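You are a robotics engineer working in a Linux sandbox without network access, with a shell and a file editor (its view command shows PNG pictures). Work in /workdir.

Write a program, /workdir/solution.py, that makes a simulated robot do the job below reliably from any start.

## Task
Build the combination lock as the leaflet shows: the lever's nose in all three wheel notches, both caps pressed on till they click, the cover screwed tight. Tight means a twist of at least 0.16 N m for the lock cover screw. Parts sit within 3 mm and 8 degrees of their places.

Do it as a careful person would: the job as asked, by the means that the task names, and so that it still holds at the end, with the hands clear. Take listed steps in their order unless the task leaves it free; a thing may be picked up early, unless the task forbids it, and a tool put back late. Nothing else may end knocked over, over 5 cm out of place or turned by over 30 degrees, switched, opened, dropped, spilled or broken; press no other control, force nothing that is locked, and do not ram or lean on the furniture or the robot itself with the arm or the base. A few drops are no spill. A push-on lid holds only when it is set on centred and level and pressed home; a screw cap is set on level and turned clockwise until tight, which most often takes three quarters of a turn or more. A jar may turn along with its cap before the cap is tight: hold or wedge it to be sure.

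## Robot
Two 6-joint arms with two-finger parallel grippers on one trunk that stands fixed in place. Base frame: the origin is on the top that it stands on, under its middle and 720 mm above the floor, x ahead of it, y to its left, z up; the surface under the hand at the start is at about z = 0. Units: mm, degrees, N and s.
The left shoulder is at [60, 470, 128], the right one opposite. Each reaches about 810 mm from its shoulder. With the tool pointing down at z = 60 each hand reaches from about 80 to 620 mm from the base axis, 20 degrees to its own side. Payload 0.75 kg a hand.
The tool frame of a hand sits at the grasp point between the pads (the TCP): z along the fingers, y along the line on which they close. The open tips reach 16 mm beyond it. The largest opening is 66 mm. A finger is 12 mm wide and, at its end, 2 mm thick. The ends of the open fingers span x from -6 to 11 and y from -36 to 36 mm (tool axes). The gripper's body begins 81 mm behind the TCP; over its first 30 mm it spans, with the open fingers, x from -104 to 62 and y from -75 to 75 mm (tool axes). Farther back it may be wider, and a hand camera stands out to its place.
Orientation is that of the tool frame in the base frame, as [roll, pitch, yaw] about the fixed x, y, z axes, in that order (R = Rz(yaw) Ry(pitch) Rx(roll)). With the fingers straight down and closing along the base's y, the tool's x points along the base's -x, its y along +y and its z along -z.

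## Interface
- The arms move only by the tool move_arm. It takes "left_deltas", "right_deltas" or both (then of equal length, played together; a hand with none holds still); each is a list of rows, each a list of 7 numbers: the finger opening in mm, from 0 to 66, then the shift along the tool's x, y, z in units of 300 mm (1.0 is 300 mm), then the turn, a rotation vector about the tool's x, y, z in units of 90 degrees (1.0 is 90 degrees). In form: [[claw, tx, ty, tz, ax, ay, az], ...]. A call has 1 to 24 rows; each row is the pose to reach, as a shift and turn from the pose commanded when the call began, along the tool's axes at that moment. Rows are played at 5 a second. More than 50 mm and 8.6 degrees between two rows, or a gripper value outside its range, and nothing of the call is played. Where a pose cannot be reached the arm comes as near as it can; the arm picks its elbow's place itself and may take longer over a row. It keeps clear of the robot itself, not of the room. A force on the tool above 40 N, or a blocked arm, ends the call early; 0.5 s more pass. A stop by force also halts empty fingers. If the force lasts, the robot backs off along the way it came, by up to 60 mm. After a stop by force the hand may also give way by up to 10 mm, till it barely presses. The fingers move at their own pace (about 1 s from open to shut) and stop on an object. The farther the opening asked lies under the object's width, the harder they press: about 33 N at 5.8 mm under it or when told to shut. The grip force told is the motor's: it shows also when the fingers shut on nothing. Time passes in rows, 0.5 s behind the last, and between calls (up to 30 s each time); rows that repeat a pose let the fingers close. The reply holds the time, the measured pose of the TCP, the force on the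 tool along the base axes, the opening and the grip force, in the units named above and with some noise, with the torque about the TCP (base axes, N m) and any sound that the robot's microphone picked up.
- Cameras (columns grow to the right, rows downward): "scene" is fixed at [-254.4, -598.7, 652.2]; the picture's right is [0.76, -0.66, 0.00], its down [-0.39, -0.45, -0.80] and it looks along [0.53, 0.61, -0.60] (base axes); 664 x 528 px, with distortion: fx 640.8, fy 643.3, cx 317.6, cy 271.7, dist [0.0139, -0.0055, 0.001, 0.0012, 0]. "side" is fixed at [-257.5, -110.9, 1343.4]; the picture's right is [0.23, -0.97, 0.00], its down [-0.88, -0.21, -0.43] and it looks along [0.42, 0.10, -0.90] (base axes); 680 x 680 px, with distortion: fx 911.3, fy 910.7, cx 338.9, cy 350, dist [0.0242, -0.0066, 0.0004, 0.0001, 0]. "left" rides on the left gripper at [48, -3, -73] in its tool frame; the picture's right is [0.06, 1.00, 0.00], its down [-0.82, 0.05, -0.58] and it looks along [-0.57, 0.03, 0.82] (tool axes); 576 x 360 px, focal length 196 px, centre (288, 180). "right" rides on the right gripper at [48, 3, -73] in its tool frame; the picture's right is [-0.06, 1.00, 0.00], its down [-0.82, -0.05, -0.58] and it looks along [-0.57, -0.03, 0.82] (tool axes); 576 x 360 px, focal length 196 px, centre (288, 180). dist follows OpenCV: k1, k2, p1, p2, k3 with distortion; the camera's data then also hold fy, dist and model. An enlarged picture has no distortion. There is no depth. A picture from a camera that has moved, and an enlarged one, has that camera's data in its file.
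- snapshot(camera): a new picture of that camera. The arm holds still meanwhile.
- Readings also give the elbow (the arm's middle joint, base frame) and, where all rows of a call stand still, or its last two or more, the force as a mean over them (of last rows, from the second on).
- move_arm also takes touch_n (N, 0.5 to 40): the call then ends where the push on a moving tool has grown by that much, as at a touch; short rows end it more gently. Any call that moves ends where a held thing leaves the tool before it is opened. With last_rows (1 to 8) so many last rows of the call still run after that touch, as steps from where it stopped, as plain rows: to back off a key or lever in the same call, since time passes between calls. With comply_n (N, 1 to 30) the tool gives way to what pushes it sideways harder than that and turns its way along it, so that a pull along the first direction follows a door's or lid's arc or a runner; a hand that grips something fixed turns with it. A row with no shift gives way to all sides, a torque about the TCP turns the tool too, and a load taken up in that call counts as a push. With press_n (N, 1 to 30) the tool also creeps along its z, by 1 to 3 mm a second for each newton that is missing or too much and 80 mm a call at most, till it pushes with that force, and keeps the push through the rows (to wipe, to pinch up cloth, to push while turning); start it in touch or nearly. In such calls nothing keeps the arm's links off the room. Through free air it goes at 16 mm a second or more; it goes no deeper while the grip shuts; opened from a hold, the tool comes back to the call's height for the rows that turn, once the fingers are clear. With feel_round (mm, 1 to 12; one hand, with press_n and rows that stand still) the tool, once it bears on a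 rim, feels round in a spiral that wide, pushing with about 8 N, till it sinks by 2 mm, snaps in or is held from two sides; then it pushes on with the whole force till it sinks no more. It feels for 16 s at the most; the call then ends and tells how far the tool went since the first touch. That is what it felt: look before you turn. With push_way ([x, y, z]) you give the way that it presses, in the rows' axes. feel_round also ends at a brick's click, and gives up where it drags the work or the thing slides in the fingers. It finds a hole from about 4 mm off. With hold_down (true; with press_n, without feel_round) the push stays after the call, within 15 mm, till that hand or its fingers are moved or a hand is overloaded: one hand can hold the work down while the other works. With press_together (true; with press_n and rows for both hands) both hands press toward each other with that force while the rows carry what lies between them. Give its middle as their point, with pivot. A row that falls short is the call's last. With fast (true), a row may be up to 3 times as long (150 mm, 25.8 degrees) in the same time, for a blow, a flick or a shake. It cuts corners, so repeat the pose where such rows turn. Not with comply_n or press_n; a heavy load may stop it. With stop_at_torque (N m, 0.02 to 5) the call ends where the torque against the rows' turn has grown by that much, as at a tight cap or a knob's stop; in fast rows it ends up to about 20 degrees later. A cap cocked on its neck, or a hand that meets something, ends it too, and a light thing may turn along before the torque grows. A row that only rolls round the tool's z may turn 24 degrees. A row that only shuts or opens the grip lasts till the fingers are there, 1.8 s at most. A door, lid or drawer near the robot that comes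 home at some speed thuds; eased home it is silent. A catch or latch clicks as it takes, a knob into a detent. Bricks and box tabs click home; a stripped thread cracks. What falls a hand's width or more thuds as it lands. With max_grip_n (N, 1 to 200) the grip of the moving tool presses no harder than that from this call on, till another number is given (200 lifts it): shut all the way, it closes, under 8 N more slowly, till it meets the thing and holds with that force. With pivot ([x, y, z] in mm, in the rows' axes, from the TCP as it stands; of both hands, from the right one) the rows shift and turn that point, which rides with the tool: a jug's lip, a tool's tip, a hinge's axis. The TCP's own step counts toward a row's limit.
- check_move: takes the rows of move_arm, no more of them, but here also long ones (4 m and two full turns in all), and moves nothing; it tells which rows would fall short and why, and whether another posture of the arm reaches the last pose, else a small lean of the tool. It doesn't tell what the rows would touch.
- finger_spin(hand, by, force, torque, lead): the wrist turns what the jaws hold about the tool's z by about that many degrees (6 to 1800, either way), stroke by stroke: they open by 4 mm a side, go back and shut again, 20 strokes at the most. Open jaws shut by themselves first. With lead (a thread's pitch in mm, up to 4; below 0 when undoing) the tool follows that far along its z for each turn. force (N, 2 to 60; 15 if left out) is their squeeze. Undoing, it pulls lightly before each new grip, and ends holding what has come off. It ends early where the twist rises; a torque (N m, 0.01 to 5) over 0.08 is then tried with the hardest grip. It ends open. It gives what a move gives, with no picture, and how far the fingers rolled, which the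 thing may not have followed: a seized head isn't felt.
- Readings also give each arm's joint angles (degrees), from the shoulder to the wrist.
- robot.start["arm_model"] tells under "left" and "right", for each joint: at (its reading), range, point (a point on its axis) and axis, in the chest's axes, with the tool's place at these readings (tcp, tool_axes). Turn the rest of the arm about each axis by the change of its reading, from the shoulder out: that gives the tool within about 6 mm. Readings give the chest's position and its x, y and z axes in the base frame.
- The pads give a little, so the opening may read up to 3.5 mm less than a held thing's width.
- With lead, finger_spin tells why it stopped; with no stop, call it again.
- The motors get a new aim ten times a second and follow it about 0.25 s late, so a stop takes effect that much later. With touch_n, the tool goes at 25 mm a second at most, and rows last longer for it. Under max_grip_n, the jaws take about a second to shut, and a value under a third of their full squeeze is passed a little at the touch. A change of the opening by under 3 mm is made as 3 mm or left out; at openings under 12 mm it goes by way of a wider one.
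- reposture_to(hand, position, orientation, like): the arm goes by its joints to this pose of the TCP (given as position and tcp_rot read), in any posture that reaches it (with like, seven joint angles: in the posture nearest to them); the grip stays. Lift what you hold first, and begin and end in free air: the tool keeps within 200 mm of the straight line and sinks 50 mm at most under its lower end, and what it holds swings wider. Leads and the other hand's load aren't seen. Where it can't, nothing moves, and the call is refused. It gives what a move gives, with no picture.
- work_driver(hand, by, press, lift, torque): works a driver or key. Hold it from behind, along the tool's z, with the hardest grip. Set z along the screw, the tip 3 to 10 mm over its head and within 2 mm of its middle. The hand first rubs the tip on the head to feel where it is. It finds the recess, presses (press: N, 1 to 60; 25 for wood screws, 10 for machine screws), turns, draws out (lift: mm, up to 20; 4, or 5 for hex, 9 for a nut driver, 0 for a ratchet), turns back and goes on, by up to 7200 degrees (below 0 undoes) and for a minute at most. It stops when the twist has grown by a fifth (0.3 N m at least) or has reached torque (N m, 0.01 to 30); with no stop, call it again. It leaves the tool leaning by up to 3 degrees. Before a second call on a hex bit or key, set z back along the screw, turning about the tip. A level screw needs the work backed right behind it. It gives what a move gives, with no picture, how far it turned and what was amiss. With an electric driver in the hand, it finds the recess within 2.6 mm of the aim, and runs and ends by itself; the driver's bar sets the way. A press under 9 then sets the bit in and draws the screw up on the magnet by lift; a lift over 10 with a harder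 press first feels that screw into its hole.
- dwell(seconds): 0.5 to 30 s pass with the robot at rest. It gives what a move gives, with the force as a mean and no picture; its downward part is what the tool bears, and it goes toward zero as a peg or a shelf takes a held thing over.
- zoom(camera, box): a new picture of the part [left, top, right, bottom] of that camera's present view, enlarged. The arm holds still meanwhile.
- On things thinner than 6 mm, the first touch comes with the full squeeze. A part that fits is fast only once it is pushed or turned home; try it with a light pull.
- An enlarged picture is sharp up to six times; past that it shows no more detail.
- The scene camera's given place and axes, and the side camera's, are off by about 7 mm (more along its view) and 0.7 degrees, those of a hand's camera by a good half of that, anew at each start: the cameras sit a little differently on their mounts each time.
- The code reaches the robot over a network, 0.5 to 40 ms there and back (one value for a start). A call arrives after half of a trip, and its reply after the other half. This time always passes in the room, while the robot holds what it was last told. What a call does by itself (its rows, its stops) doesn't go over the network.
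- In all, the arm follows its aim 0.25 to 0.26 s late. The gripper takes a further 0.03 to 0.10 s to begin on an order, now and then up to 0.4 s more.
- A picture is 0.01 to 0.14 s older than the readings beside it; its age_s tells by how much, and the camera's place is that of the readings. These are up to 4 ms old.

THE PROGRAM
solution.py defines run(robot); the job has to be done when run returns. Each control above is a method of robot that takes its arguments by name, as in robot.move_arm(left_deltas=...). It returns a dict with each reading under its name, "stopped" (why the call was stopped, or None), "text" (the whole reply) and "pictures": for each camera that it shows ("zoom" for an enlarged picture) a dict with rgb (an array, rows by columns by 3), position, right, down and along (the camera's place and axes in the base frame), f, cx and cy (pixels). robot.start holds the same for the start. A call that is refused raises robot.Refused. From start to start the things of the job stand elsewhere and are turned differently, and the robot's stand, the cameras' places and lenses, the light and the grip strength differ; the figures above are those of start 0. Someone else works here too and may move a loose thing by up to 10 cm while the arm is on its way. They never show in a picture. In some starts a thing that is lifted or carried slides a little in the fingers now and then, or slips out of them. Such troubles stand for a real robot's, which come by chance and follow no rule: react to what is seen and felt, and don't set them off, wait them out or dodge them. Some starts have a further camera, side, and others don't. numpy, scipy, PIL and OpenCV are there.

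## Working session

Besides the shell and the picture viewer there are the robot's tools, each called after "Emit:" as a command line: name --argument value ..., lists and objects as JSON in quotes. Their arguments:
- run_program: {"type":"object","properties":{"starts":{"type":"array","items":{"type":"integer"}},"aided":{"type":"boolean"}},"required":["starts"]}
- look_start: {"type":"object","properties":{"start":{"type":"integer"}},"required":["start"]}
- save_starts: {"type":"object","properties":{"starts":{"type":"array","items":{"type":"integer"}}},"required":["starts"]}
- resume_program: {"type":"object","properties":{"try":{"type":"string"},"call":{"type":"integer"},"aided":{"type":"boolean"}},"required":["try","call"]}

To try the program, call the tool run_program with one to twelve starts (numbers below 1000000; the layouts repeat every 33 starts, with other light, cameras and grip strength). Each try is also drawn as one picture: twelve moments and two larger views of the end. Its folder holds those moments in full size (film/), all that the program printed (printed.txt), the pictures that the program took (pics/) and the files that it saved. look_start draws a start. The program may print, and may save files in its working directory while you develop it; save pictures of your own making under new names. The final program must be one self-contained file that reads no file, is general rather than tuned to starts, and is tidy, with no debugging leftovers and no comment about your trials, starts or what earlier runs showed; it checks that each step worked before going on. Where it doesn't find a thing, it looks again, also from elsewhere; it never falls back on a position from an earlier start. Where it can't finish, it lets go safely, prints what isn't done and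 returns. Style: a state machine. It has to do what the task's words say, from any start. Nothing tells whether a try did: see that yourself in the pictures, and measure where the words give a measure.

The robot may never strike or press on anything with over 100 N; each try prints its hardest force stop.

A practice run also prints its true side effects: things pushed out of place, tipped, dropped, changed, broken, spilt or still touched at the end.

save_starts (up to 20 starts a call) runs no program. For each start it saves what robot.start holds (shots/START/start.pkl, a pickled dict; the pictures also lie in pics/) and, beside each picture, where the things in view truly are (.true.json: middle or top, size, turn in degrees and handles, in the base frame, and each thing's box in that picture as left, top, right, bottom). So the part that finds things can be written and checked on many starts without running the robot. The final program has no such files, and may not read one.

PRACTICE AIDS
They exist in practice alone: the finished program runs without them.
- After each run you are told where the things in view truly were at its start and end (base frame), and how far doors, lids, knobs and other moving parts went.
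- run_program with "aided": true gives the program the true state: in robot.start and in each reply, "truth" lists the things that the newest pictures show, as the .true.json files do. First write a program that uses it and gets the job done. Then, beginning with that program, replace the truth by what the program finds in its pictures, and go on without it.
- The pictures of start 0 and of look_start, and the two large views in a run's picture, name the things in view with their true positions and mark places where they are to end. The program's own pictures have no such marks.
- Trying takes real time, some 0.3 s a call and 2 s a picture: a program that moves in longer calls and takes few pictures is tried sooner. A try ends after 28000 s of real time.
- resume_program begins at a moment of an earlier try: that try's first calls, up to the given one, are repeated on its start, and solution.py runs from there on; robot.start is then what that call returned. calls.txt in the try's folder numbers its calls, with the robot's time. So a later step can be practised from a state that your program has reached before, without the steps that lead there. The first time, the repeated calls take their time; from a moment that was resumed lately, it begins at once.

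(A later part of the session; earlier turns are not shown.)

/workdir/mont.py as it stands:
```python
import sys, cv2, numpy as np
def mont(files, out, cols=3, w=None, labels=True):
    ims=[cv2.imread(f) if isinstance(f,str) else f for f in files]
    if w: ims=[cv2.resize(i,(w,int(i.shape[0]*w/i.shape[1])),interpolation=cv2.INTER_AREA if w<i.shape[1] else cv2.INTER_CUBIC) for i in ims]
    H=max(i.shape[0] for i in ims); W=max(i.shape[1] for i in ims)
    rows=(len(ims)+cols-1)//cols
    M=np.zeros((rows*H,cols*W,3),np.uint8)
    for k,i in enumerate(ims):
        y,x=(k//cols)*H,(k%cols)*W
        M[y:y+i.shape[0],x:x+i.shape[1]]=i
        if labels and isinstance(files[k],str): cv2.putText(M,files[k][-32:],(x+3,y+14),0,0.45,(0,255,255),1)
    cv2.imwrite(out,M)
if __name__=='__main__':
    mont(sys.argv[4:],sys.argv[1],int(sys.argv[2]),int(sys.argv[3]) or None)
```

```bash
cd /workdir; grep -v "  land\|  fit \|  push" runs/027_start2/notes.txt | cut -c1-230 | head -120
```

```text
[0] == survey  call 0 t 0.0 real 0 cpu 1
[95] CAL 0.3527483482314248 [array([-0.03,  0.32, -0.08, -1.09,  3.18,  0.65]), array([ 0.71,  0.04,  0.13, -0.7 ,  1.3 ,  3.68])]
[95] FOUND lock base [(687.0, -570.0, 0.0), (688.0, -568.0, 0.0), (273.0, 55.0, 0.51)] [269.91  74.25  -0.22   0.02  -0.02 -89.56]
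[95] FOUND board [(295.0, -161.0, 0.54)] [ 298.09 -162.61   -0.26    0.16    0.02   -3.04]
[95] FOUND tray [(323.0, 335.0, 0.74)] [317.94 336.3   -0.39   0.03  -0.03 -10.93]
[95] FOUND screwdriver [(332.0, -162.0, 0.13), (444.0, -155.0, 0.56)] [ 477.91 -261.72    6.59  -79.02   58.57   83.21]
[95] FOUND cover [(419.0, 62.0, 0.6)] [ 428.54   68.17    0.83    0.19    0.09 -167.43]
[95] FOUND bolt [(235.0, 306.0, 0.17), (35.0, -105.0, 0.51)] [  40.99 -106.42    0.4     0.02    0.02  146.2 ]
[95] FOUND brass wheel [(331.0, 383.0, 0.7)] [335.15 378.92  17.96   0.02   0.01 -65.87]
[95] FOUND steel wheel [(235.0, 306.0, 0.71)] [ 234.5   306.61   17.9     0.      0.01 -160.54]
[95] FOUND copper wheel [(251.0, 396.0, 0.59)] [251.45 395.17  17.57   0.01  -0.   -31.14]
[95] FOUND lever [(64.0, 114.0, 0.17), (359.0, -312.0, 0.44), (436.0, 383.0, 0.41), (199.0, 284.0, 0.49), (318.0, 291.0, 0.26), (416.0, 377.0, 0.28), (205.0, 290.0, 0.37), (404.0, 320.0, 0.27), (405.0, 251.0, 0.24), (403.0, 246.0,
[95] FOUND drive disc [(318.0, 289.0, 0.6)] [317.93 290.68  18.03  -0.     0.01  -0.  ]
[95] FOUND plunger [(64.0, 114.0, 0.59)] [ 63.98 114.27  -0.24  -0.01   0.    -0.  ]
[95] FOUND spacer 1 [(415.0, 378.0, 0.71)] [415.89 376.56  17.86  -0.     0.     0.  ]
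[95] FOUND spacer 2 [(394.0, 262.0, 0.74)] [394.15 262.51  18.05  -0.01   0.01  -0.  ]
[95] FOUND spacer 3 [(404.0, 321.0, 0.75)] [404.91 319.67  17.79  -0.01  -0.     0.  ]
[95] FOUND post cap [(332.0, -162.0, 0.45), (429.0, 393.0, 0.37), (409.0, 248.0, 0.37), (297.0, -66.0, 0.16), (378.0, 244.0, 0.16), (231.0, 273.0, 0.19), (364.0, -301.0, 0.23), (376.0, -232.0, 0.17), (391.0, 294.0, 0.0), (248.0, -
[95] FOUND lever cap [(139.0, -68.0, 0.51)] [ 138.97  -68.32    0.22    0.01    0.04 -180.  ]
[95] FOUND spring [(302.0, -80.0, 0.23), (295.0, -171.0, 0.51)] [ 294.73 -170.27    9.9    -0.01   -0.01   -0.  ]
[95] FOUND screw 1 [(302.0, -80.0, 0.35), (401.0, -30.0, 0.33), (652.0, -180.0, 0.15), (394.0, -37.0, 0.34), (521.0, -356.0, 0.0), (292.0, -171.0, 0.0), (213.0, -181.0, 0.16), (666.0, -192.0, 0.14), (628.0, -181.0, 0.08), (334.0, 
[95] FOUND screw 2 [(401.0, -30.0, 0.33), (652.0, -180.0, 0.15), (394.0, -37.0, 0.34), (521.0, -356.0, 0.0), (292.0, -171.0, 0.0), (213.0, -181.0, 0.16), (666.0, -192.0, 0.14), (628.0, -181.0, 0.08), (334.0, -78.0, 0.15), (304.0, 
[95] == choose  call 95 t 173.4 real 307 cpu 60
[95] == plan brass wheel call 95 t 173.4 real 307 cpu 60
[95] PLAN brass wheel left 3.1 final tilts [10, 10] [ 23.   7. 124.  -6.  58. -29.] [ 63.  31.  80.  -3.  78. -15.] pt [ 3.07 -0.   10.76]
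[95] == approach brass wheel call 95 t 173.4 real 307 cpu 61
[98] AT brass wheel 0.74 169
[98] == grasp brass wheel call 98 t 208.1 real 359 cpu 61
[100]   grip 53.2 28.3 miss [-0.24 -0.   -1.22]
[101] == align brass wheel call 101 t 214.0 real 372 cpu 61
[105]   HELD [-0.07  0.13  0.24  0.01 -0.41 -0.12] [0.75, 0.68, 0.4]
[105] == enter brass wheel call 105 t 219.1 real 386 cpu 61
[107] == insert brass wheel call 107 t 222.7 real 394 cpu 61
[114] == inspect brass wheel call 114 t 231.7 real 414 cpu 61
[116] SEATED brass wheel [-0.2   0.33  0.18  0.2  -0.29 -0.51] [0.82, 0.82, 0.82]
[116] NOTCH -0.5
[116] == choose brass wheel call 116 t 231.7 real 416 cpu 62
[116] == plan spacer 1 call 116 t 231.7 real 416 cpu 62
[116] PLAN spacer 1 left 3.1 final tilts [10, 10] [ 15.  20. 104.  -0.  66.  -0.] [ 63.  31.  79.  -2.  80. -11.] pt [ 3.15  0.   10.77]
[116] == approach spacer 1 call 116 t 231.7 real 416 cpu 62
[119] AT spacer 1 0.76 123
[119] == grasp spacer 1 call 119 t 238.4 real 429 cpu 62
[121]   grip 23.9 28.2 miss [-0.24  0.   -0.75]
[122] == align spacer 1 call 122 t 243.6 real 443 cpu 62
[126]   HELD [-0.42  0.12  0.49 -0.01  0.31 -0.03] [0.64, 0.6, 0.48]
[126] == enter spacer 1 call 126 t 248.9 real 459 cpu 62
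[129] == insert spacer 1 call 129 t 254.4 real 472 cpu 62
[134] == inspect spacer 1 call 134 t 261.2 real 489 cpu 62
[136] SEATED spacer 1 [-0.51 -0.24  0.42  0.37 -0.52  0.01] [0.73, 0.75, 0.67]
[136] == choose spacer 1 call 136 t 261.2 real 491 cpu 63
[136] == plan steel wheel call 136 t 261.2 real 491 cpu 63
[136] PLAN steel wheel left 3.2 final tilts [10, 10] [ 53.  -8. 143. -14.  45. -88.] [ 63.  31.  80.  -3.  79. -15.] pt [ 3.07 -0.   10.76]
[136] == approach steel wheel call 136 t 261.2 real 492 cpu 63
[139] AT steel wheel 0.8 169
[139] == grasp steel wheel call 139 t 268.0 real 505 cpu 63
[141]   grip 53.2 27.5 miss [-0.77  0.   -0.58]
[142] == align steel wheel call 142 t 273.7 real 520 cpu 63
[146]   HELD [-0.17  0.12 -0.1  -0.07 -0.64  0.57] [0.78, 0.68, 0.36]
[146] == enter steel wheel call 146 t 279.1 real 536 cpu 63
[148] == insert steel wheel call 148 t 282.7 real 545 cpu 63
[154] == inspect steel wheel call 154 t 290.4 real 566 cpu 64
[156] SEATED steel wheel [-0.07 -0.22  0.46 -0.32  0.07 -0.48] [0.81, 0.81, 0.81]
[156] NOTCH -0.5
[156] == choose steel wheel call 156 t 290.4 real 568 cpu 64
[156] == plan spacer 2 call 156 t 290.4 real 568 cpu 64
[156] PLAN spacer 2 left 3.1 final tilts [10, 10] [32. 24. 97.  0. 69.  2.] [62. 30. 78.  0. 82.  2.] pt [ 3.15  0.   10.77]
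[156] == approach spacer 2 call 156 t 290.4 real 568 cpu 64
[159] AT spacer 2 0.75 122
[159] == grasp spacer 2 call 159 t 296.9 real 580 cpu 65
[161]   grip 23.6 27.5 miss [-0.54  0.   -1.13]
[162] == align spacer 2 call 162 t 302.1 real 592 cpu 65
[166]   HELD [-0.4   0.13  0.56 -0.01  0.92 -0.03] [0.67, 0.64, 0.45]
[166] == enter spacer 2 call 166 t 307.3 real 608 cpu 65
[169] == insert spacer 2 call 169 t 312.9 real 625 cpu 65
[173] == inspect spacer 2 call 173 t 318.2 real 640 cpu 65
[175] SEATED spacer 2 [-0.31  0.16  0.55  0.08 -0.81 -0.01] [0.76, 0.75, 0.7]
[175] == choose spacer 2 call 175 t 318.2 real 642 cpu 66
[175] == plan copper wheel call 175 t 318.2 real 642 cpu 66
[175] PLAN copper wheel left 3.1 final tilts [10, 10] [ 21.  -6. 140.   0.  56.   0.] [ 63.  30.  79.  -3.  81. -16.] pt [ 3.07 -0.   10.76]
[175] == approach copper wheel call 175 t 318.2 real 642 cpu 66
[178] AT copper wheel 0.7 168
[178] == grasp copper wheel call 178 t 324.3 real 654 cpu 66
[180]   grip 53.2 28.1 miss [-1.25  0.   -0.64]
[181] == align copper wheel call 181 t 329.9 real 666 cpu 66
[182]   >> move_arm stopped in row 8 (left hand): the held thing left the tool; the commanded pose is now the measured one
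[182] TROUBLE align Trouble('the arm was stopped on its way')
[182] == clear copper wheel call 182 t 332.6 real 671 cpu 66
[189] == survey copper wheel call 189 t 341.6 real 687 cpu 66
[281] CAL 0.37983655003170064 [array([-0.1 ,  0.32,  0.08, -1.05,  3.11,  1.02]), array([ 0.73,  0.11,  0.06, -0.72,  1.29,  4.38])]
[281] FOUND board [(312.0, 340.0, 0.28), (294.0, -162.0, 0.54)] [ 298.47 -162.33   -0.5     0.1     0.05   -3.06]
[281] FOUND tray [(312.0, 340.0, 0.71)] [315.51 338.22  -0.6    0.1    0.09 169.4 ]
[281] FOUND screwdriver [(333.0, -162.0, 0.15), (444.0, -156.0, 0.59)] [ 478.07 -261.56    6.17  -78.93   58.63   83.13]
[281] FOUND cover [(426.0, 66.0, 0.54)] [ 428.79   68.62    0.1    -0.08   -0.17 -167.42]
[281] FOUND bolt [(294.0, -170.0, 0.0), (40.0, -108.0, 0.49), (303.0, -82.0, 0.12), (367.0, -33.0, 0.14), (328.0, -278.0, 0.0), (405.0, -141.0, 0.11), (678.0, -226.0, 0.0), (337.0, 198.0, 0.11), (400.0, 322.0, 0.18), (680.0, -284.
[281] FOUND copper wheel [(363.0, -312.0, 0.14), (65.0, 116.0, 0.0), (404.0, 371.0, 0.18), (330.0, -153.0, 0.18), (261.0, -122.0, 0.0), (386.0, 288.0, 0.15), (349.0, -219.0, 0.12), (262.0, 390.0, 0.15), (338.0, 346.0, 0.0), (364.0
[281] FOUND lever [(64.0, 115.0, 0.19), (360.0, -312.0, 0.49), (402.0, 322.0, 0.27), (430.0, 388.0, 0.27), (207.0, 51.0, 0.34), (399.0, 247.0, 0.31), (251.0, 245.0, 0.19), (253.0, -340.0, 0.2), (411.0, 291.0, 0.22), (239.0, 423.0,
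[281] FOUND drive disc [(310.0, 285.0, 0.32), (414.0, -36.0, 0.0), (296.0, -169.0, 0.0), (41.0, -74.0, 0.0), (139.0, -48.0, 0.0), (378.0, 127.0, 0.0), (362.0, -344.0, 0.0), (249.0, 398.0, 0.14), (444.0, -197.0, 0.0), (319.0, 238.0
[281] FOUND plunger [(64.0, 115.0, 0.58)] [ 64.41 114.32   0.68  -0.02   0.01  -0.  ]
[281] FOUND spacer 3 [(401.0, 322.0, 0.76)] [402.76 321.67  17.72  -0.    -0.     0.  ]
[281] FOUND post cap [(333.0, -162.0, 0.49), (366.0, -310.0, 0.0), (305.0, -50.0, 0.0), (290.0, 231.0, 0.24), (216.0, -230.0, 0.28), (350.0, -330.0, 0.28), (254.0, -238.0, 0.0), (330.0, 261.0, 0.0), (277.0, 237.0, 0.34), (297.0, -
[281] FOUND lever cap [(139.0, -68.0, 0.53)] [139.   -67.63   0.73   0.02   0.    -0.  ]
[281] FOUND spring [(295.0, -170.0, 0.51)] [ 295.12 -169.87    9.83    0.      0.     -0.  ]
[281] FOUND screw 1 [(303.0, -81.0, 0.33), (402.0, -29.0, 0.35), (536.0, -501.0, 0.22), (531.0, -487.0, 0.0), (688.0, 338.0, 0.0), (571.0, -510.0, 0.19), (541.0, -506.0, 0.21), (248.0, 395.0, 0.25), (684.0, -222.0, 0.0), (521.0, -
[281] FOUND screw 2 [(303.0, -81.0, 0.33), (536.0, -501.0, 0.22), (531.0, -487.0, 0.0), (688.0, 338.0, 0.0), (571.0, -510.0, 0.19), (541.0, -506.0, 0.21), (248.0, 395.0, 0.25), (684.0, -222.0, 0.0), (521.0, -476.0, 0.0), (258.0, -
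[281] FOUND copper wheel [(249.0, 121.0, 0.15), (335.0, 266.0, 0.18), (257.0, 20.0, 0.15), (297.0, 97.0, 0.17), (330.0, -170.0, 0.14), (275.0, 7.0, 0.16), (289.0, -307.0, 0.0), (360.0, -102.0, 0.11), (183.0, 240.0, 0.0), (228.0, -
[281] == choose copper wheel call 281 t 504.4 real 1056 cpu 160
[281] == plan copper wheel call 281 t 504.4 real 1056 cpu 160
[281] TROUBLE plan Trouble('the copper wheel is not to be seen')
[281] == clear copper wheel call 281 t 504.4 real 1056 cpu 160
[285] == survey copper wheel call 285 t 537.6 real 1100 cpu 160
[378] CAL 0.4097280079531419 [array([-0.07,  0.63, -0.2 , -1.13,  3.18,  1.6 ]), array([ 0.66,  0.1 ,  0.12, -0.8 ,  1.3 ,  4.92])]
[378] FOUND board [(314.0, 339.0, 0.22), (297.0, -162.0, 0.59)] [ 298.92 -163.3    -0.29    0.04   -0.02   -3.04]
[378] FOUND tray [(314.0, 339.0, 0.72)] [316.8  337.88  -0.14   0.02   0.06 -10.68]
[378] FOUND screwdriver [(334.0, -162.0, 0.14), (446.0, -158.0, 0.59)] [ 477.89 -262.48    6.74  -78.8    58.67   83.06]
[378] FOUND cover [(428.0, 69.0, 0.58)] [ 429.53   68.63    0.54   -0.01    0.28 -167.35]
[378] FOUND bolt [(295.0, -172.0, 0.0), (68.0, -126.0, 0.25), (302.0, -82.0, 0.12), (41.0, -108.0, 0.46), (369.0, -38.0, 0.0), (676.0, -179.0, 0.0), (410.0, -140.0, 0.14), (367.0, -34.0, 0.0), (313.0, 215.0, 0.0), (337.0, -100.0, 
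[378] FOUND copper wheel [(65.0, 115.0, 0.0), (286.0, -337.0, 0.14), (363.0, -313.0, 0.11), (352.0, -221.0, 0.14), (406.0, 371.0, 0.16), (388.0, 287.0, 0.16), (267.0, -105.0, 0.0), (335.0, 264.0, 0.14), (341.0, -147.0, 0.11), (261
[378] FOUND lever [(64.0, 114.0, 0.19), (361.0, -315.0, 0.45), (404.0, 321.0, 0.23), (431.0, 387.0, 0.29), (313.0, 287.0, 0.26), (367.0, -228.0, 0.22), (400.0, 243.0, 0.31), (205.0, 19.0, 0.2), (280.0, 222.0, 0.2), (289.0, -341.0,
[378] FOUND drive disc [(312.0, 287.0, 0.35), (44.0, -78.0, 0.0), (296.0, -170.0, 0.0), (412.0, -31.0, 0.0), (249.0, 398.0, 0.17), (140.0, -48.0, 0.0), (359.0, -276.0, 0.0), (442.0, -192.0, 0.0), (392.0, 264.0, 0.21), (216.0, 43.0
[378] FOUND plunger [(64.0, 114.0, 0.59)] [ 64.85 113.74   0.38  -0.01   0.01   0.  ]
```

View /workdir/runs/027_start0/film.png

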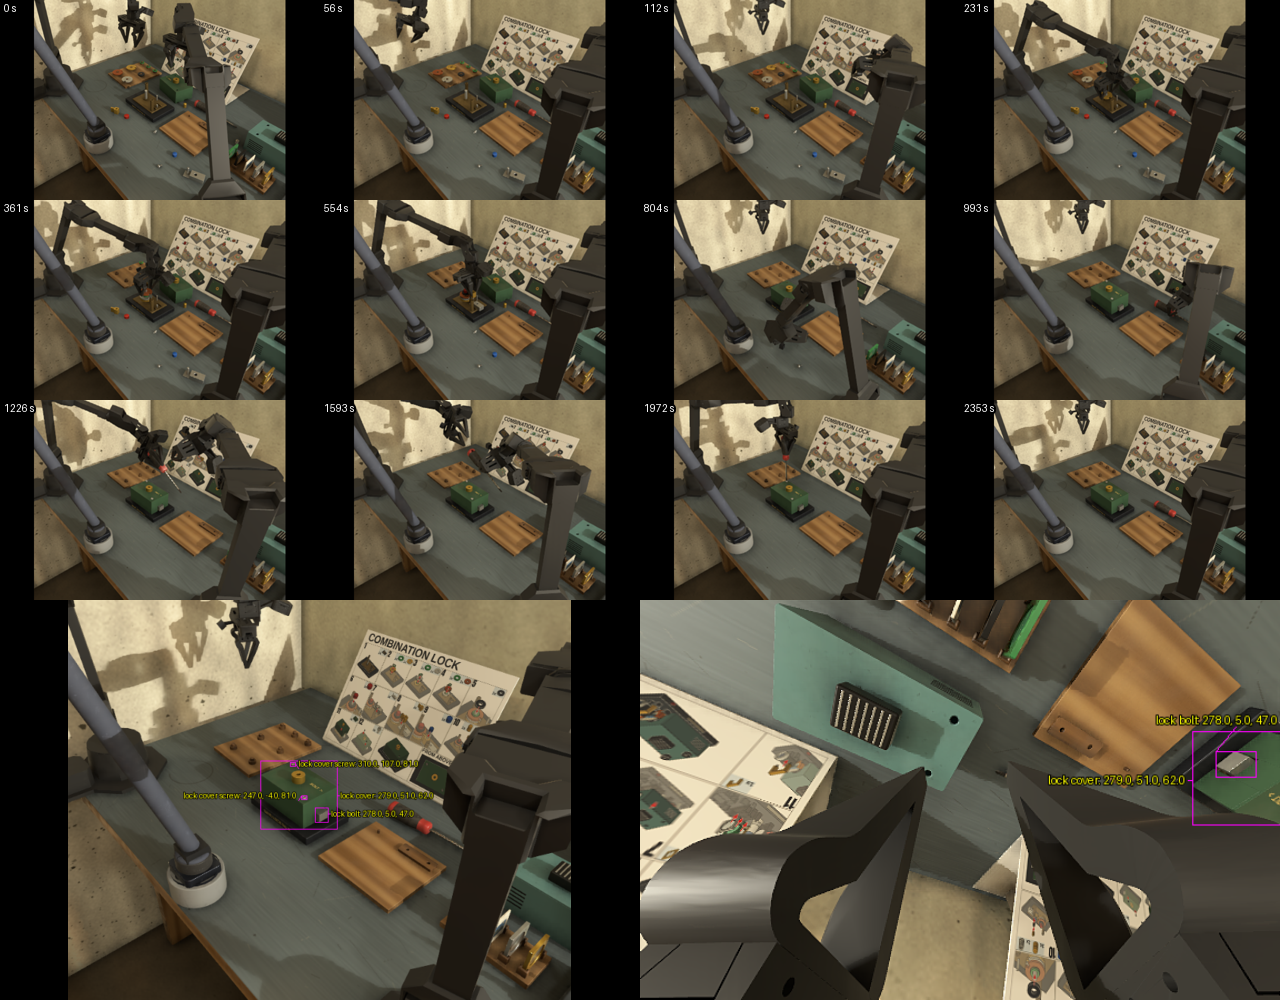

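```bash
cd /workdir && grep  "== plan\|== survey\|TROUBLE\|PECK\|== hand\|== aim\|TIGHT\|== run_down\|== finish\|>> " runs/027_start0/notes.txt | cut -c1-200; tail -2 runs/027_start2/notes.txt | cut -c1-200; grep "== survey" runs/027_start2/notes.txt | tail -3
```

```text
[0] == survey  call 0 t 0.0 real 0 cpu 1
[95] == plan brass wheel call 95 t 174.9 real 296 cpu 43
[117] == plan spacer 1 call 117 t 236.8 real 418 cpu 44
[140] == plan steel wheel call 140 t 270.7 real 509 cpu 46
[160] == plan spacer 2 call 160 t 300.8 real 588 cpu 47
[182] == plan copper wheel call 182 t 338.8 real 683 cpu 48
[201] == plan spacer 3 call 201 t 366.9 real 752 cpu 50
[208] == plan spacer 3 call 208 t 377.0 real 770 cpu 50
[228] == plan drive disc call 228 t 405.4 real 833 cpu 51
[245] == plan post cap call 245 t 428.2 real 889 cpu 52
[260]   >> move_arm heard: snap
[265] == plan bolt call 265 t 454.2 real 955 cpu 54
[278] == plan bolt call 278 t 480.1 real 1003 cpu 55
[296] == plan lever call 296 t 510.8 real 1064 cpu 56
[315]   PECK [ 0.01 -1.3 ]
[321]   PECK [-0.02  1.3 ]
[333] == plan lever cap call 333 t 566.3 real 1206 cpu 58
[351]   PECK [-1.26  0.33]
[358]   PECK [ 1.26 -0.33]
[366]   PECK [0.32 1.26]
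[373]   PECK [-0.33 -1.26]
[382]   >> move_arm heard: snap
[387] == plan spring call 387 t 643.7 real 1424 cpu 61
[410] == plan plunger call 410 t 684.0 real 1533 cpu 65
[433] == plan cover call 433 t 725.9 real 1637 cpu 66
[467] == plan screw 1 call 467 t 789.1 real 1787 cpu 67
[489] == run_down screw 1 call 489 t 830.8 real 1895 cpu 71
[530] == plan screw 2 call 530 t 924.6 real 2335 cpu 72
[551] == run_down screw 2 call 551 t 971.7 real 2436 cpu 76
[551] TROUBLE run_down ValueError('All-NaN slice encountered')
[555] == plan screwdriver call 555 t 974.2 real 2442 cpu 76
[563]   >> move_arm stopped in row 5 (right hand): the held thing left the tool; the commanded pose is now the measured one
[563] TROUBLE grasp Trouble('the arm was stopped while rising')
[570] == survey screwdriver call 570 t 1008.9 real 2494 cpu 76
[661] == plan screwdriver call 661 t 1169.7 real 2758 cpu 99
[668] == hand_over screwdriver call 668 t 1205.4 real 2801 cpu 99
[680] == aim_driver screwdriver call 680 t 1231.7 real 2857 cpu 100
[691] TIGHTEN False [ 1.41  0.13 -2.07] turned -271.1873789739685 None
[692] == aim_driver screwdriver call 692 t 1264.4 real 2984 cpu 100
[702]   >> move_arm stopped in row 15 (left hand): the torque grew by the amount asked; the commanded pose is now the measured one
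[702] TIGHTEN True [-0.02 -1.31 -2.24] turned -147.1997717647592 stopped in row 15 (left hand): the torque grew by the amount asked; the commanded pose is now the measured one
[703] == aim_driver screwdriver call 703 t 1294.7 real 3089 cpu 100
[717] TIGHTEN False [-1.1  -5.03  5.92] turned -271.3668584599256 None
[717] TROUBLE tighten Trouble('the screwdriver is not in the fingers')
[718]   >> move_arm heard: thud
[725] == survey screwdriver call 725 t 1345.1 real 3252 cpu 101
[818] == plan screwdriver call 818 t 1519.3 real 3551 cpu 123
[832] == plan screwdriver call 832 t 1568.0 real 3626 cpu 123
[839] == hand_over screwdriver call 839 t 1584.9 real 3652 cpu 124
[851] TROUBLE hand_over Trouble('the screwdriver is not in the fingers')
[858] == survey screwdriver call 858 t 1621.2 real 3730 cpu 124
[952] == plan screwdriver call 952 t 1798.0 real 4040 cpu 153
[965] == plan screwdriver call 965 t 1851.0 real 4121 cpu 154
[973] == hand_over screwdriver call 973 t 1871.8 real 4155 cpu 154
[986] == aim_driver screwdriver call 986 t 1903.5 real 4222 cpu 155
[998] TIGHTEN False [ 6.37 -4.38 -0.13] turned -270.8625308020647 None
[999] == aim_driver screwdriver call 999 t 1938.4 real 4336 cpu 155
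[1010] TIGHTEN False [-0.17 -3.64  1.65] turned -271.7122980079423 None
[1011] == aim_driver screwdriver call 1011 t 1973.9 real 4437 cpu 155
[1025] TIGHTEN False [ 1.37 -3.99  5.  ] turned -270.7419151816815 None
[1026] == aim_driver screwdriver call 1026 t 2015.3 real 4558 cpu 156
[1039] TIGHTEN False [ 1.92 -2.33  1.83] turned -270.10948316278575 None
[1040] == aim_driver screwdriver call 1040 t 2054.4 real 4681 cpu 156
[1051] TIGHTEN False [ 2.25 -5.05  4.63] turned -269.5546034190199 None
[1052] == aim_driver screwdriver call 1052 t 2090.1 real 4788 cpu 156
[1064] TIGHTEN False [ 0.55 -6.17  3.78] turned -269.3077136241175 None
[1065] == aim_driver screwdriver call 1065 t 2127.6 real 4896 cpu 157
[1076] TIGHTEN False [ 0.25 -2.16  0.09] turned -269.9063724050053 None
[1077] == aim_driver screwdriver call 1077 t 2163.1 real 5012 cpu 157
[1091] TIGHTEN False [ 1.17 -1.08 -0.67] turned -270.4055187623218 None
[1092] == aim_driver screwdriver call 1092 t 2204.1 real 5132 cpu 158
[1103] TIGHTEN False [ 0.48 -0.87 -1.56] turned -270.47955679856364 None
[1104] == aim_driver screwdriver call 1104 t 2239.4 real 5241 cpu 158
[1117]   >> move_arm stopped in row 14 (left hand): the torque grew by the amount asked; the commanded pose is now the measured one
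[1117] TIGHTEN True [ 0.52 -0.91 -1.87] turned -144.34567684281157 stopped in row 14 (left hand): the torque grew by the amount asked; the commanded pose is now the measured one
[1118] == hand_back screwdriver call 1118 t 2275.3 real 5337 cpu 158
[1139] == plan screwdriver call 1139 t 2319.7 real 5401 cpu 159
[1152] == finish screwdriver call 1152 t 2346.2 real 5433 cpu 160
[1257] TROUBLE plan Trouble('the copper wheel is not to be seen')
[1257] == clear copper wheel call 1257 t 2547.5 real 4956 cpu 1022
[968] == survey copper wheel call 968 t 1974.8 real 3982 cpu 771
[1064] == survey copper wheel call 1064 t 2172.3 real 4348 cpu 868
[1161] == survey copper wheel call 1161 t 2375.3 real 4662 cpu 935
```

```bash
cd /workdir
ls runs/027_start2/ | grep -v "^ov" | head -30; ls runs/027_start2/pics | wc -l; ls runs/027_start2/film; sed -n 1,25p dev/off.py; grep -n "def " dev/off.py; ls -la --time-style=full-iso runs/026_start2 runs/026_start21 | head -30
```

```text
calls.txt
film
film.png
log.pkl
notes.txt
pics
printed.txt
solution.py
state_105.pkl
state_1060.pkl
state_114.pkl
state_1157.pkl
state_116.pkl
state_1257.pkl
state_126.pkl
state_134.pkl
state_136.pkl
state_146.pkl
state_154.pkl
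state_156.pkl
state_166.pkl
state_173.pkl
state_175.pkl
state_182.pkl
state_281.pkl
state_378.pkl
state_476.pkl
state_575.pkl
state_668.pkl
state_767.pkl
1058
00_0s.png
01_56s.png
02_126s.png
03_229s.png
04_353s.png
05_566s.png
06_869s.png
07_1110s.png
08_1371s.png
09_1696s.png
10_2203s.png
11_2581s.png
"""offline access to logged runs"""
import pickle, glob, os, time, sys
from core import *
np.set_printoptions(precision=2, suppress=True, linewidth=200)
class _R: pass
def load(run, upto=None):
    if not run.startswith('/'): run = '/workdir/runs/' + run
    L = pickle.load(open(run + '/log.pkl', 'rb'))
    for c in ('left', 'right'): L[0][2]['pictures'].setdefault(c, {})['rgb'] = np.zeros((360, 576, 3), 'uint8')
    R = _R(); R.start = L[0][2]; link = Link(R); arms = [Arm(link, 'left'), Arm(link, 'right')]
    fs = sorted((f for f in glob.glob(run + '/pics/*.png') if '/000_' not in f), key=lambda f: int(os.path.basename(f).split('_')[0]))
    files = dict(zip([i for i, l in enumerate(L) if l[0] in ('snapshot', 'zoom')], fs))
    views = []; truth = {}
    for i, (n, kw, r) in enumerate(L[:upto]):
        if 'left_position' in r: link.reading = r
        for t in r.get('truth') or []:
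            key = t['name']
            if key in ('wheel spacer', 'lock cover screw'):
                k = 0
                while f'{key}{k}' in truth and norm(np.subtract(truth[f'{key}{k}']['centre'], t['centre'])) > 5: k += 1
                key = f'{key}{k}'
            truth.setdefault(key, t)
        if n in ('snapshot', 'zoom') and kw['camera'] in ('left', 'right'):
            p = dict(list(r['pictures'].values())[0]); p['rgb'] = cv2.imread(files[i])[..., ::-1].copy()
            v = View(arms[kw['camera'] == 'right'], p); v.i = i; v.kind = n; views.append(v)
6:def load(run, upto=None):
27:def calibrated(run):
37:def overlay(view, items, k=1, col=(0,255,0), crop=None):
48:def measure(make, par, pose, views, spread, reach=2, fixed=(), others=(), slack=.3, rounds=14, end=.2):
53:    def build(s): return make(**{**par, **dict(zip(keys, p0 + s[len(s) - K:]))}), frame @ small_pose(s[:6]) @ inv(frame) @ pose
74:def use_cal(arms, views, run):
78:def tri(obs):
86:def crops(views, p, r=45, n=4, size=300):
96:def state_views(run, state):
109:def survey_of(run):
runs/026_start2:
total 1932
drwxr-xr-x  4 agent agent    4096 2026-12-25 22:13:06.359969496 +0000 .
drwxr-xr-x 54 agent agent    4096 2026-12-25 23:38:28.647739460 +0000 ..
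-rw-r--r--  1 agent agent    7421 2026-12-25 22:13:06.362863166 +0000 cal.pkl
-rw-r--r--  1 agent agent    1670 1970-01-01 00:00:00.000000000 +0000 calls.txt
drwxr-xr-x  2 agent agent    4096 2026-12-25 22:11:55.699972669 +0000 film
-rw-r--r--  1 agent agent 1488937 1970-01-01 00:00:00.000000000 +0000 film.png
-rw-r--r--  1 agent agent  391040 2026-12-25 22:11:45.327110134 +0000 log.pkl
drwxr-xr-x  2 agent agent    4096 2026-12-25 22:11:45.310287340 +0000 pics
-rw-r--r--  1 agent agent       0 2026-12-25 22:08:18.283982433 +0000 printed.txt
-rw-r--r--  1 agent agent   62802 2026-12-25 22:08:17.725715767 +0000 solution.py

runs/026_start21:
total 1980
drwxr-xr-x  4 agent agent    4096 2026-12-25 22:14:05.123966857 +0000 .
drwxr-xr-x 54 agent agent    4096 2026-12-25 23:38:28.647739460 +0000 ..
-rw-r--r--  1 agent agent    7421 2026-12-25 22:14:05.127769151 +0000 cal.pkl
-rw-r--r--  1 agent agent    1672 1970-01-01 00:00:00.000000000 +0000 calls.txt
drwxr-xr-x  2 agent agent    4096 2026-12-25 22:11:58.543972542 +0000 film
-rw-r--r--  1 agent agent 1538250 1970-01-01 00:00:00.000000000 +0000 film.png
-rw-r--r--  1 agent agent  391063 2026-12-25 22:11:47.779973025 +0000 log.pkl
drwxr-xr-x  2 agent agent    4096 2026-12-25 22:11:47.767693594 +0000 pics
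-rw-r--r--  1 agent agent       0 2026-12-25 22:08:22.672694160 +0000 printed.txt
-rw-r--r--  1 agent agent   62802 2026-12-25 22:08:22.151653403 +0000 solution.py
```

```bash
cd /workdir && awk '/== plan spacer 3 call 201/,/== plan drive disc/' runs/027_start0/notes.txt | cut -c1-200 | head -30; echo; awk '/== plan lever call/,/== plan spring/' runs/027_start0/notes.txt | grep -v "land" | cut -c1-170
```

```text
[201] == plan spacer 3 call 201 t 366.9 real 752 cpu 50
[201] PLAN spacer 3 left 3.1 final tilts [10, 10] [12. 31. 84.  2. 74. 12.] [61. 31. 75.  0. 84.  1.] pt [ 3.15  0.   10.77]
[201] == approach spacer 3 call 201 t 366.9 real 752 cpu 50
[203]   land [ 0.09 -1.02  0.34] [ 0.22 -0.12  0.1  -0.22 -0.22  0.27]
[204]   fit 46 SPACER [ 1.82 -0.39 -0.13 -0.    0.    0.  ] score 0.18 n 122
[204] AT spacer 3 0.18 122
[204] == look_closer spacer 3 call 204 t 374.1 real 764 cpu 50
[208] CLOSER 0.75 [-3.81  2.05 -0.01 -0.   -0.    0.  ]
[208] == plan spacer 3 call 208 t 377.0 real 770 cpu 50
[208] PLAN spacer 3 left 3.1 final tilts [10, 10] [12. 31. 85.  2. 74. 11.] [61. 31. 75.  0. 84.  1.] pt [ 3.15  0.   10.77]
[208] == approach spacer 3 call 208 t 377.0 real 771 cpu 50
[210]   land [-0.09 -0.02  0.97] [ 0.06 -0.19  0.09 -0.12 -0.07  0.11]
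[211]   fit 47 SPACER [-0.05  0.13  0.04  0.01 -0.01  0.  ] score 0.74 n 122
[211] AT spacer 3 0.74 122
[211] == grasp spacer 3 call 211 t 381.1 real 779 cpu 51
[212]   land [ 0.38 -0.91  0.08] [ 0.15  0.12 -0.23 -0.1   0.15  0.38]
[213]   grip 23.8 32.5 miss [ 0.24  0.   -0.87]
[214] == align spacer 3 call 214 t 386.6 real 790 cpu 51
[216]   land [-0.66 -0.06  0.49] [ 0.06 -0.21  0.24  0.03 -0.21  0.26]
[218]   fit 48 BASE [ 0.26 -0.24 -0.01 -0.    0.    0.13] score 0.54 n 464
[218]   fit 49 SPACER [ 0.13 -0.02  0.32  0.02  0.22  0.09] score 0.66 n 121
[218]   fit 50 SPACER [-0.01  0.1  -1.16  0.01 -0.11  0.05] score 0.59 n 121
[218]   fit 51 SPACER [-0.33  0.07 -0.24 -0.01 -0.45 -0.07] score 0.41 n 121
[218]   HELD [ 0.1  -0.03  0.34  0.02  0.22  0.09] [0.66, 0.59, 0.41]
[218] == enter spacer 3 call 218 t 391.9 real 804 cpu 51
[219]   land [ 0.33 -0.47  0.84] [ 0.04 -0.19  0.11 -0.12 -0.28 -0.11]
[220]   land [-0.79  0.91 -0.62] [ 0.03 -0.04  0.21 -0.    0.06 -0.14]
[221]   land [ 0.43 -0.57  0.87] [ 0.01  0.28 -0.62 -0.06  0.58  0.13]
[222]   land [-0.17 -0.38 -0.33] [ 0.02 -0.04  0.12  0.05 -0.23  0.25]
[223]   push 14.3 0 [-0.57  0.82 -0.04] [1.0, -2.3, 3.6] 23.8

[296] == plan lever call 296 t 510.8 real 1064 cpu 56
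[296] PLAN lever left 4.7 final tilts [10, 10] [ 78.  10. 120.  -5.  40.  21.] [ 62.  27.  87.   6.  58. -30.] pt [ 5.76 -0.   21.6 ]
[297] == approach lever call 297 t 516.9 real 1073 cpu 57
[300]   fit 87 LEVER [-0.06 -0.08  0.37 -0.01  0.04 -0.18] score 0.60 n 280
[300] AT lever 0.6 280
[300] == grasp lever call 300 t 522.4 real 1082 cpu 57
[302]   grip 17.5 32.5 miss [-0.59 -0.   -1.22]
[303] == align lever call 303 t 527.9 real 1095 cpu 57
[307]   fit 88 BASE [ 0.47 -1.48 -0.01  0.    0.    0.28] score 0.55 n 388
[307]   fit 89 LEVER [ 0.43 -0.22  0.38  0.03 -0.21  0.26] score 0.71 n 255
[307]   fit 90 LEVER [-0.91 -0.13 -1.11  0.16 -1.09  0.78] score 0.66 n 278
[307]   fit 91 LEVER [-0.54 -0.14  0.03  0.07  0.66  1.15] score 0.40 n 278
[307]   HELD [ 0.45 -0.27  0.34  0.03 -0.21  0.26] [0.71, 0.66, 0.4]
[307] == enter lever call 307 t 532.0 real 1108 cpu 57
[312]   push 27.0 0 [-0.16 -0.19  4.31] [-0.8, 1.3, 7.7] 17.5
[312] == peck lever call 312 t 541.8 real 1132 cpu 57
[315]   fit 92 BASE [ 0.07 -0.12 -0.01  0.   -0.    0.03] score 0.56 n 382
[315]   fit 93 LEVER [ 0.52 -0.22  0.31 -0.01 -0.05  0.36] score 0.70 n 255
[315]   fit 94 LEVER [-0.85 -0.14 -1.09  0.12 -1.11  0.81] score 0.66 n 278
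[315]   fit 95 LEVER [-1.07 -0.13 -0.35  0.11  0.28  1.36] score 0.43 n 278
[315]   HELD [ 0.52 -0.29  0.3  -0.01 -0.05  0.36] [0.7, 0.66, 0.43]
[315]   PECK [ 0.01 -1.3 ]
[315] == enter lever call 315 t 543.1 real 1138 cpu 58
[318]   push 27.0 0 [0.63 0.6  5.24] [0.9, -0.3, 11.6] 17.5
[318] == peck lever call 318 t 548.7 real 1152 cpu 58
[321]   fit 96 BASE [-0.11  0.1  -0.01  0.   -0.   -0.02] score 0.55 n 389
[321]   fit 97 LEVER [ 0.45 -0.22  0.38  0.   -0.04  0.32] score 0.70 n 255
[321]   fit 98 LEVER [-0.83 -0.14 -1.11  0.11 -0.97  0.77] score 0.65 n 278
[321]   fit 99 LEVER [-0.85 -0.14 -0.15  0.08  0.41  1.27] score 0.40 n 278
[321]   HELD [ 0.46 -0.28  0.37  0.   -0.04  0.32] [0.7, 0.65, 0.4]
[321]   PECK [-0.02  1.3 ]
[321] == enter lever call 321 t 550.0 real 1158 cpu 58
[325]   push 27.0 0 [-0.29 -0.46  0.09] [0.4, -1.4, 3.1] 17.5
[325] == insert lever call 325 t 557.6 real 1179 cpu 58
[326]   push 19.1 0 [-0.25 -0.24  0.79] [0.2, -1.6, 2.2] 17.5
[327]   push 11.1 0 [-0.41  0.07  0.39] [-1.0, -0.9, 3.3] 17.5
[328]   push 3.1 0 [-0.06 -0.2   0.98] [0.4, -1.8, 1.7] 17.5
[329]   push 0.0 0 [-0.23 -0.09  1.74] [0.6, -1.9, 6.7] 17.5
[331] == inspect lever call 331 t 566.3 real 1204 cpu 58
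[333]   fit 100 BASE [-0.09  0.17 -0.01  0.    0.   -0.04] score 0.55 n 435
[333]   fit 101 LEVER [-0.4   0.15  0.8  -0.18  0.3  -0.96] score 0.63 n 191
[333]   fit 102 LEVER [-0.37  0.41 -2.61 -0.24  0.36 -1.06] score 0.64 n 203
[333]   fit 103 LEVER [-0.51 -0.13  1.58 -0.43 -0.18  1.46] score 0.44 n 205
[333] SEATED lever [ 0.12  0.6   0.82  0.3   0.17 -0.96] [0.63, 0.64, 0.44]
[333] == choose lever call 333 t 566.3 real 1206 cpu 58
[333] == plan lever cap call 333 t 566.3 real 1206 cpu 58
[333] PLAN lever cap right 3.2 final tilts [5, 5] [ 67.   4. 130.   1.  51.   6.] [ 69.  41.  57.  -5.  81. -96.] pt [ 2.93  0.   17.78]
[334] == approach lever cap call 334 t 570.8 real 1214 cpu 59
[337]   fit 104 LEVER_CAP [-0.57  0.26 -0.06  0.    0.04 -0.  ] score 0.56 n 172
[337] AT lever cap 0.56 172
[337]   fit 105 LEVER_CAP [-0.22 -0.3  -0.66  0.02  0.03 -0.  ] score 0.54 n 156
[337]   hollow 0.36 flipped 0.54 1.0
[337] == grasp lever cap call 337 t 576.1 real 1223 cpu 59
[339]   grip 14.9 32.8 miss [-1.8   0.   -1.07]
[340] == align lever cap call 340 t 581.5 real 1234 cpu 59
[344]   fit 106 BASE [ 0.17  1.89  0.   -0.    0.   -0.23] score 0.64 n 457
[344]   fit 107 LEVER_CAP [1.19 0.17 0.04 0.01 0.19 0.01] score 0.46 n 172
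[344]   fit 108 LEVER_CAP [ 0.07  0.09 -0.36 -0.01  0.26 -0.01] score 0.39 n 172
[344]   fit 109 LEVER_CAP [-0.67 -0.   -0.41 -0.01 -0.   -0.03] score 0.33 n 172
[344]   HELD [1.15 0.17 0.05 0.01 0.19 0.01] [0.46, 0.39, 0.33]
[344] == enter lever cap call 344 t 588.4 real 1253 cpu 59
[348]   push 2.8 0 [0.21 1.48 6.07] [1.9, 5.6, 11.7] 14.9
[348] == peck lever cap call 348 t 595.9 real 1272 cpu 59
[351]   fit 110 BASE [-0.03  0.21 -0.   -0.    0.   -0.02] score 0.63 n 472
[351]   fit 111 LEVER_CAP [1.15 0.15 0.09 0.   0.17 0.  ] score 0.45 n 172
[351]   fit 112 LEVER_CAP [-0.01  0.03 -0.26 -0.01  0.34 -0.01] score 0.40 n 172
[351]   fit 113 LEVER_CAP [-0.99 -0.02 -0.43 -0.    0.2  -0.  ] score 0.37 n 172
[351]   HELD [1.12 0.15 0.09 0.   0.17 0.  ] [0.45, 0.4, 0.37]
[351]   PECK [-1.26  0.33]
[351] == enter lever cap call 351 t 597.2 real 1279 cpu 60
[355]   push 2.8 0 [0.88 1.28 6.14] [-1.6, 1.4, 9.6] 14.9
[355] == peck lever cap call 355 t 604.8 real 1300 cpu 60
[358]   fit 114 BASE [-0.02  0.16 -0.   -0.    0.    0.04] score 0.62 n 448
[358]   fit 115 LEVER_CAP [1.18 0.15 0.02 0.02 0.2  0.05] score 0.46 n 172
[358]   fit 116 LEVER_CAP [ 0.02  0.03 -0.24 -0.    0.25 -0.01] score 0.40 n 172
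[358]   fit 117 LEVER_CAP [-1.    0.01 -0.37 -0.02  0.35 -0.04] score 0.36 n 172
[358]   HELD [1.14 0.15 0.03 0.02 0.2  0.05] [0.46, 0.4, 0.36]
[358]   PECK [ 1.26 -0.33]
[358] == enter lever cap call 358 t 606.2 real 1305 cpu 60
[363]   push 2.8 0 [-0.02  0.76  5.11] [1.5, 5.1, 11.7] 14.9
[363] == peck lever cap call 363 t 615.6 real 1330 cpu 60
[366]   fit 118 BASE [-0.04 -0.36 -0.   -0.    0.   -0.  ] score 0.64 n 447
[366]   fit 119 LEVER_CAP [ 1.19  0.15  0.04 -0.    0.41 -0.01] score 0.47 n 172
[366]   fit 120 LEVER_CAP [ 0.01  0.06 -0.42 -0.02  0.22 -0.04] score 0.41 n 172
[366]   fit 121 LEVER_CAP [-0.94 -0.02 -0.36  0.01  0.68  0.02] score 0.35 n 172
[366]   HELD [ 1.12  0.15  0.05 -0.    0.41 -0.01] [0.47, 0.41, 0.35]
[366]   PECK [0.32 1.26]
[366] == enter lever cap call 366 t 616.9 real 1336 cpu 60
[370]   push 2.8 0 [ 0.83 -0.25  4.97] [1.4, 5.2, 8.1] 14.9
[370] == peck lever cap call 370 t 624.4 real 1360 cpu 60
[373]   fit 122 BASE [ 0.1   0.17  0.   -0.    0.   -0.03] score 0.65 n 452
[373]   fit 123 LEVER_CAP [1.14 0.14 0.07 0.   0.16 0.01] score 0.45 n 172
[373]   fit 124 LEVER_CAP [-0.01  0.04 -0.29 -0.03  0.42 -0.07] score 0.39 n 172
[373]   fit 125 LEVER_CAP [-0.96  0.02 -0.35 -0.    0.32 -0.  ] score 0.33 n 172
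[373]   HELD [1.11 0.14 0.08 0.   0.16 0.01] [0.45, 0.39, 0.33]
[373]   PECK [-0.33 -1.26]
[373] == enter lever cap call 373 t 625.7 real 1366 cpu 60
[378]   push 2.8 0 [1.07 0.24 0.04] [0.3, 0.7, 2.7] 14.9
[378] == press lever cap call 378 t 635.1 real 1391 cpu 61
[379]   push -1 0 [1.07 0.72 3.35] [3.0, 7.6, 9.5] 14.9
[380]   push -4 0 [1.07 0.73 6.45] [-4.3, -11.0, 5.4] 14.9
[381]   push -7 0 [1.07 0.83 9.35] [-1.0, -1.5, 11.0] 14.9
[382]   >> move_arm heard: snap
[382]   push -10 0 [ 0.86  0.72 11.25] [-0.6, -0.8, 14.9] 14.9
[385] == inspect lever cap call 385 t 643.7 real 1422 cpu 61
[387]   fit 126 BASE [ 0.35 -0.12 -0.   -0.    0.    0.  ] score 0.64 n 485
[387]   fit 127 LEVER_CAP [-0.11 -0.3   1.45 -0.2  -0.11 -0.  ] score 0.56 n 172
[387]   fit 128 LEVER_CAP [ 0.06 -0.34 -1.8  -0.17 -0.07 -0.  ] score 0.56 n 172
[387]   fit 129 LEVER_CAP [ 0.25 -0.39 -4.96 -0.12  0.01  0.  ] score 0.55 n 172
[387] SEATED lever cap [ 0.01  0.33  1.45  0.16  0.16 -0.  ] [0.56, 0.56, 0.55]
[387] == choose lever cap call 387 t 643.7 real 1424 cpu 61
[387] == plan spring call 387 t 643.7 real 1424 cpu 61
```

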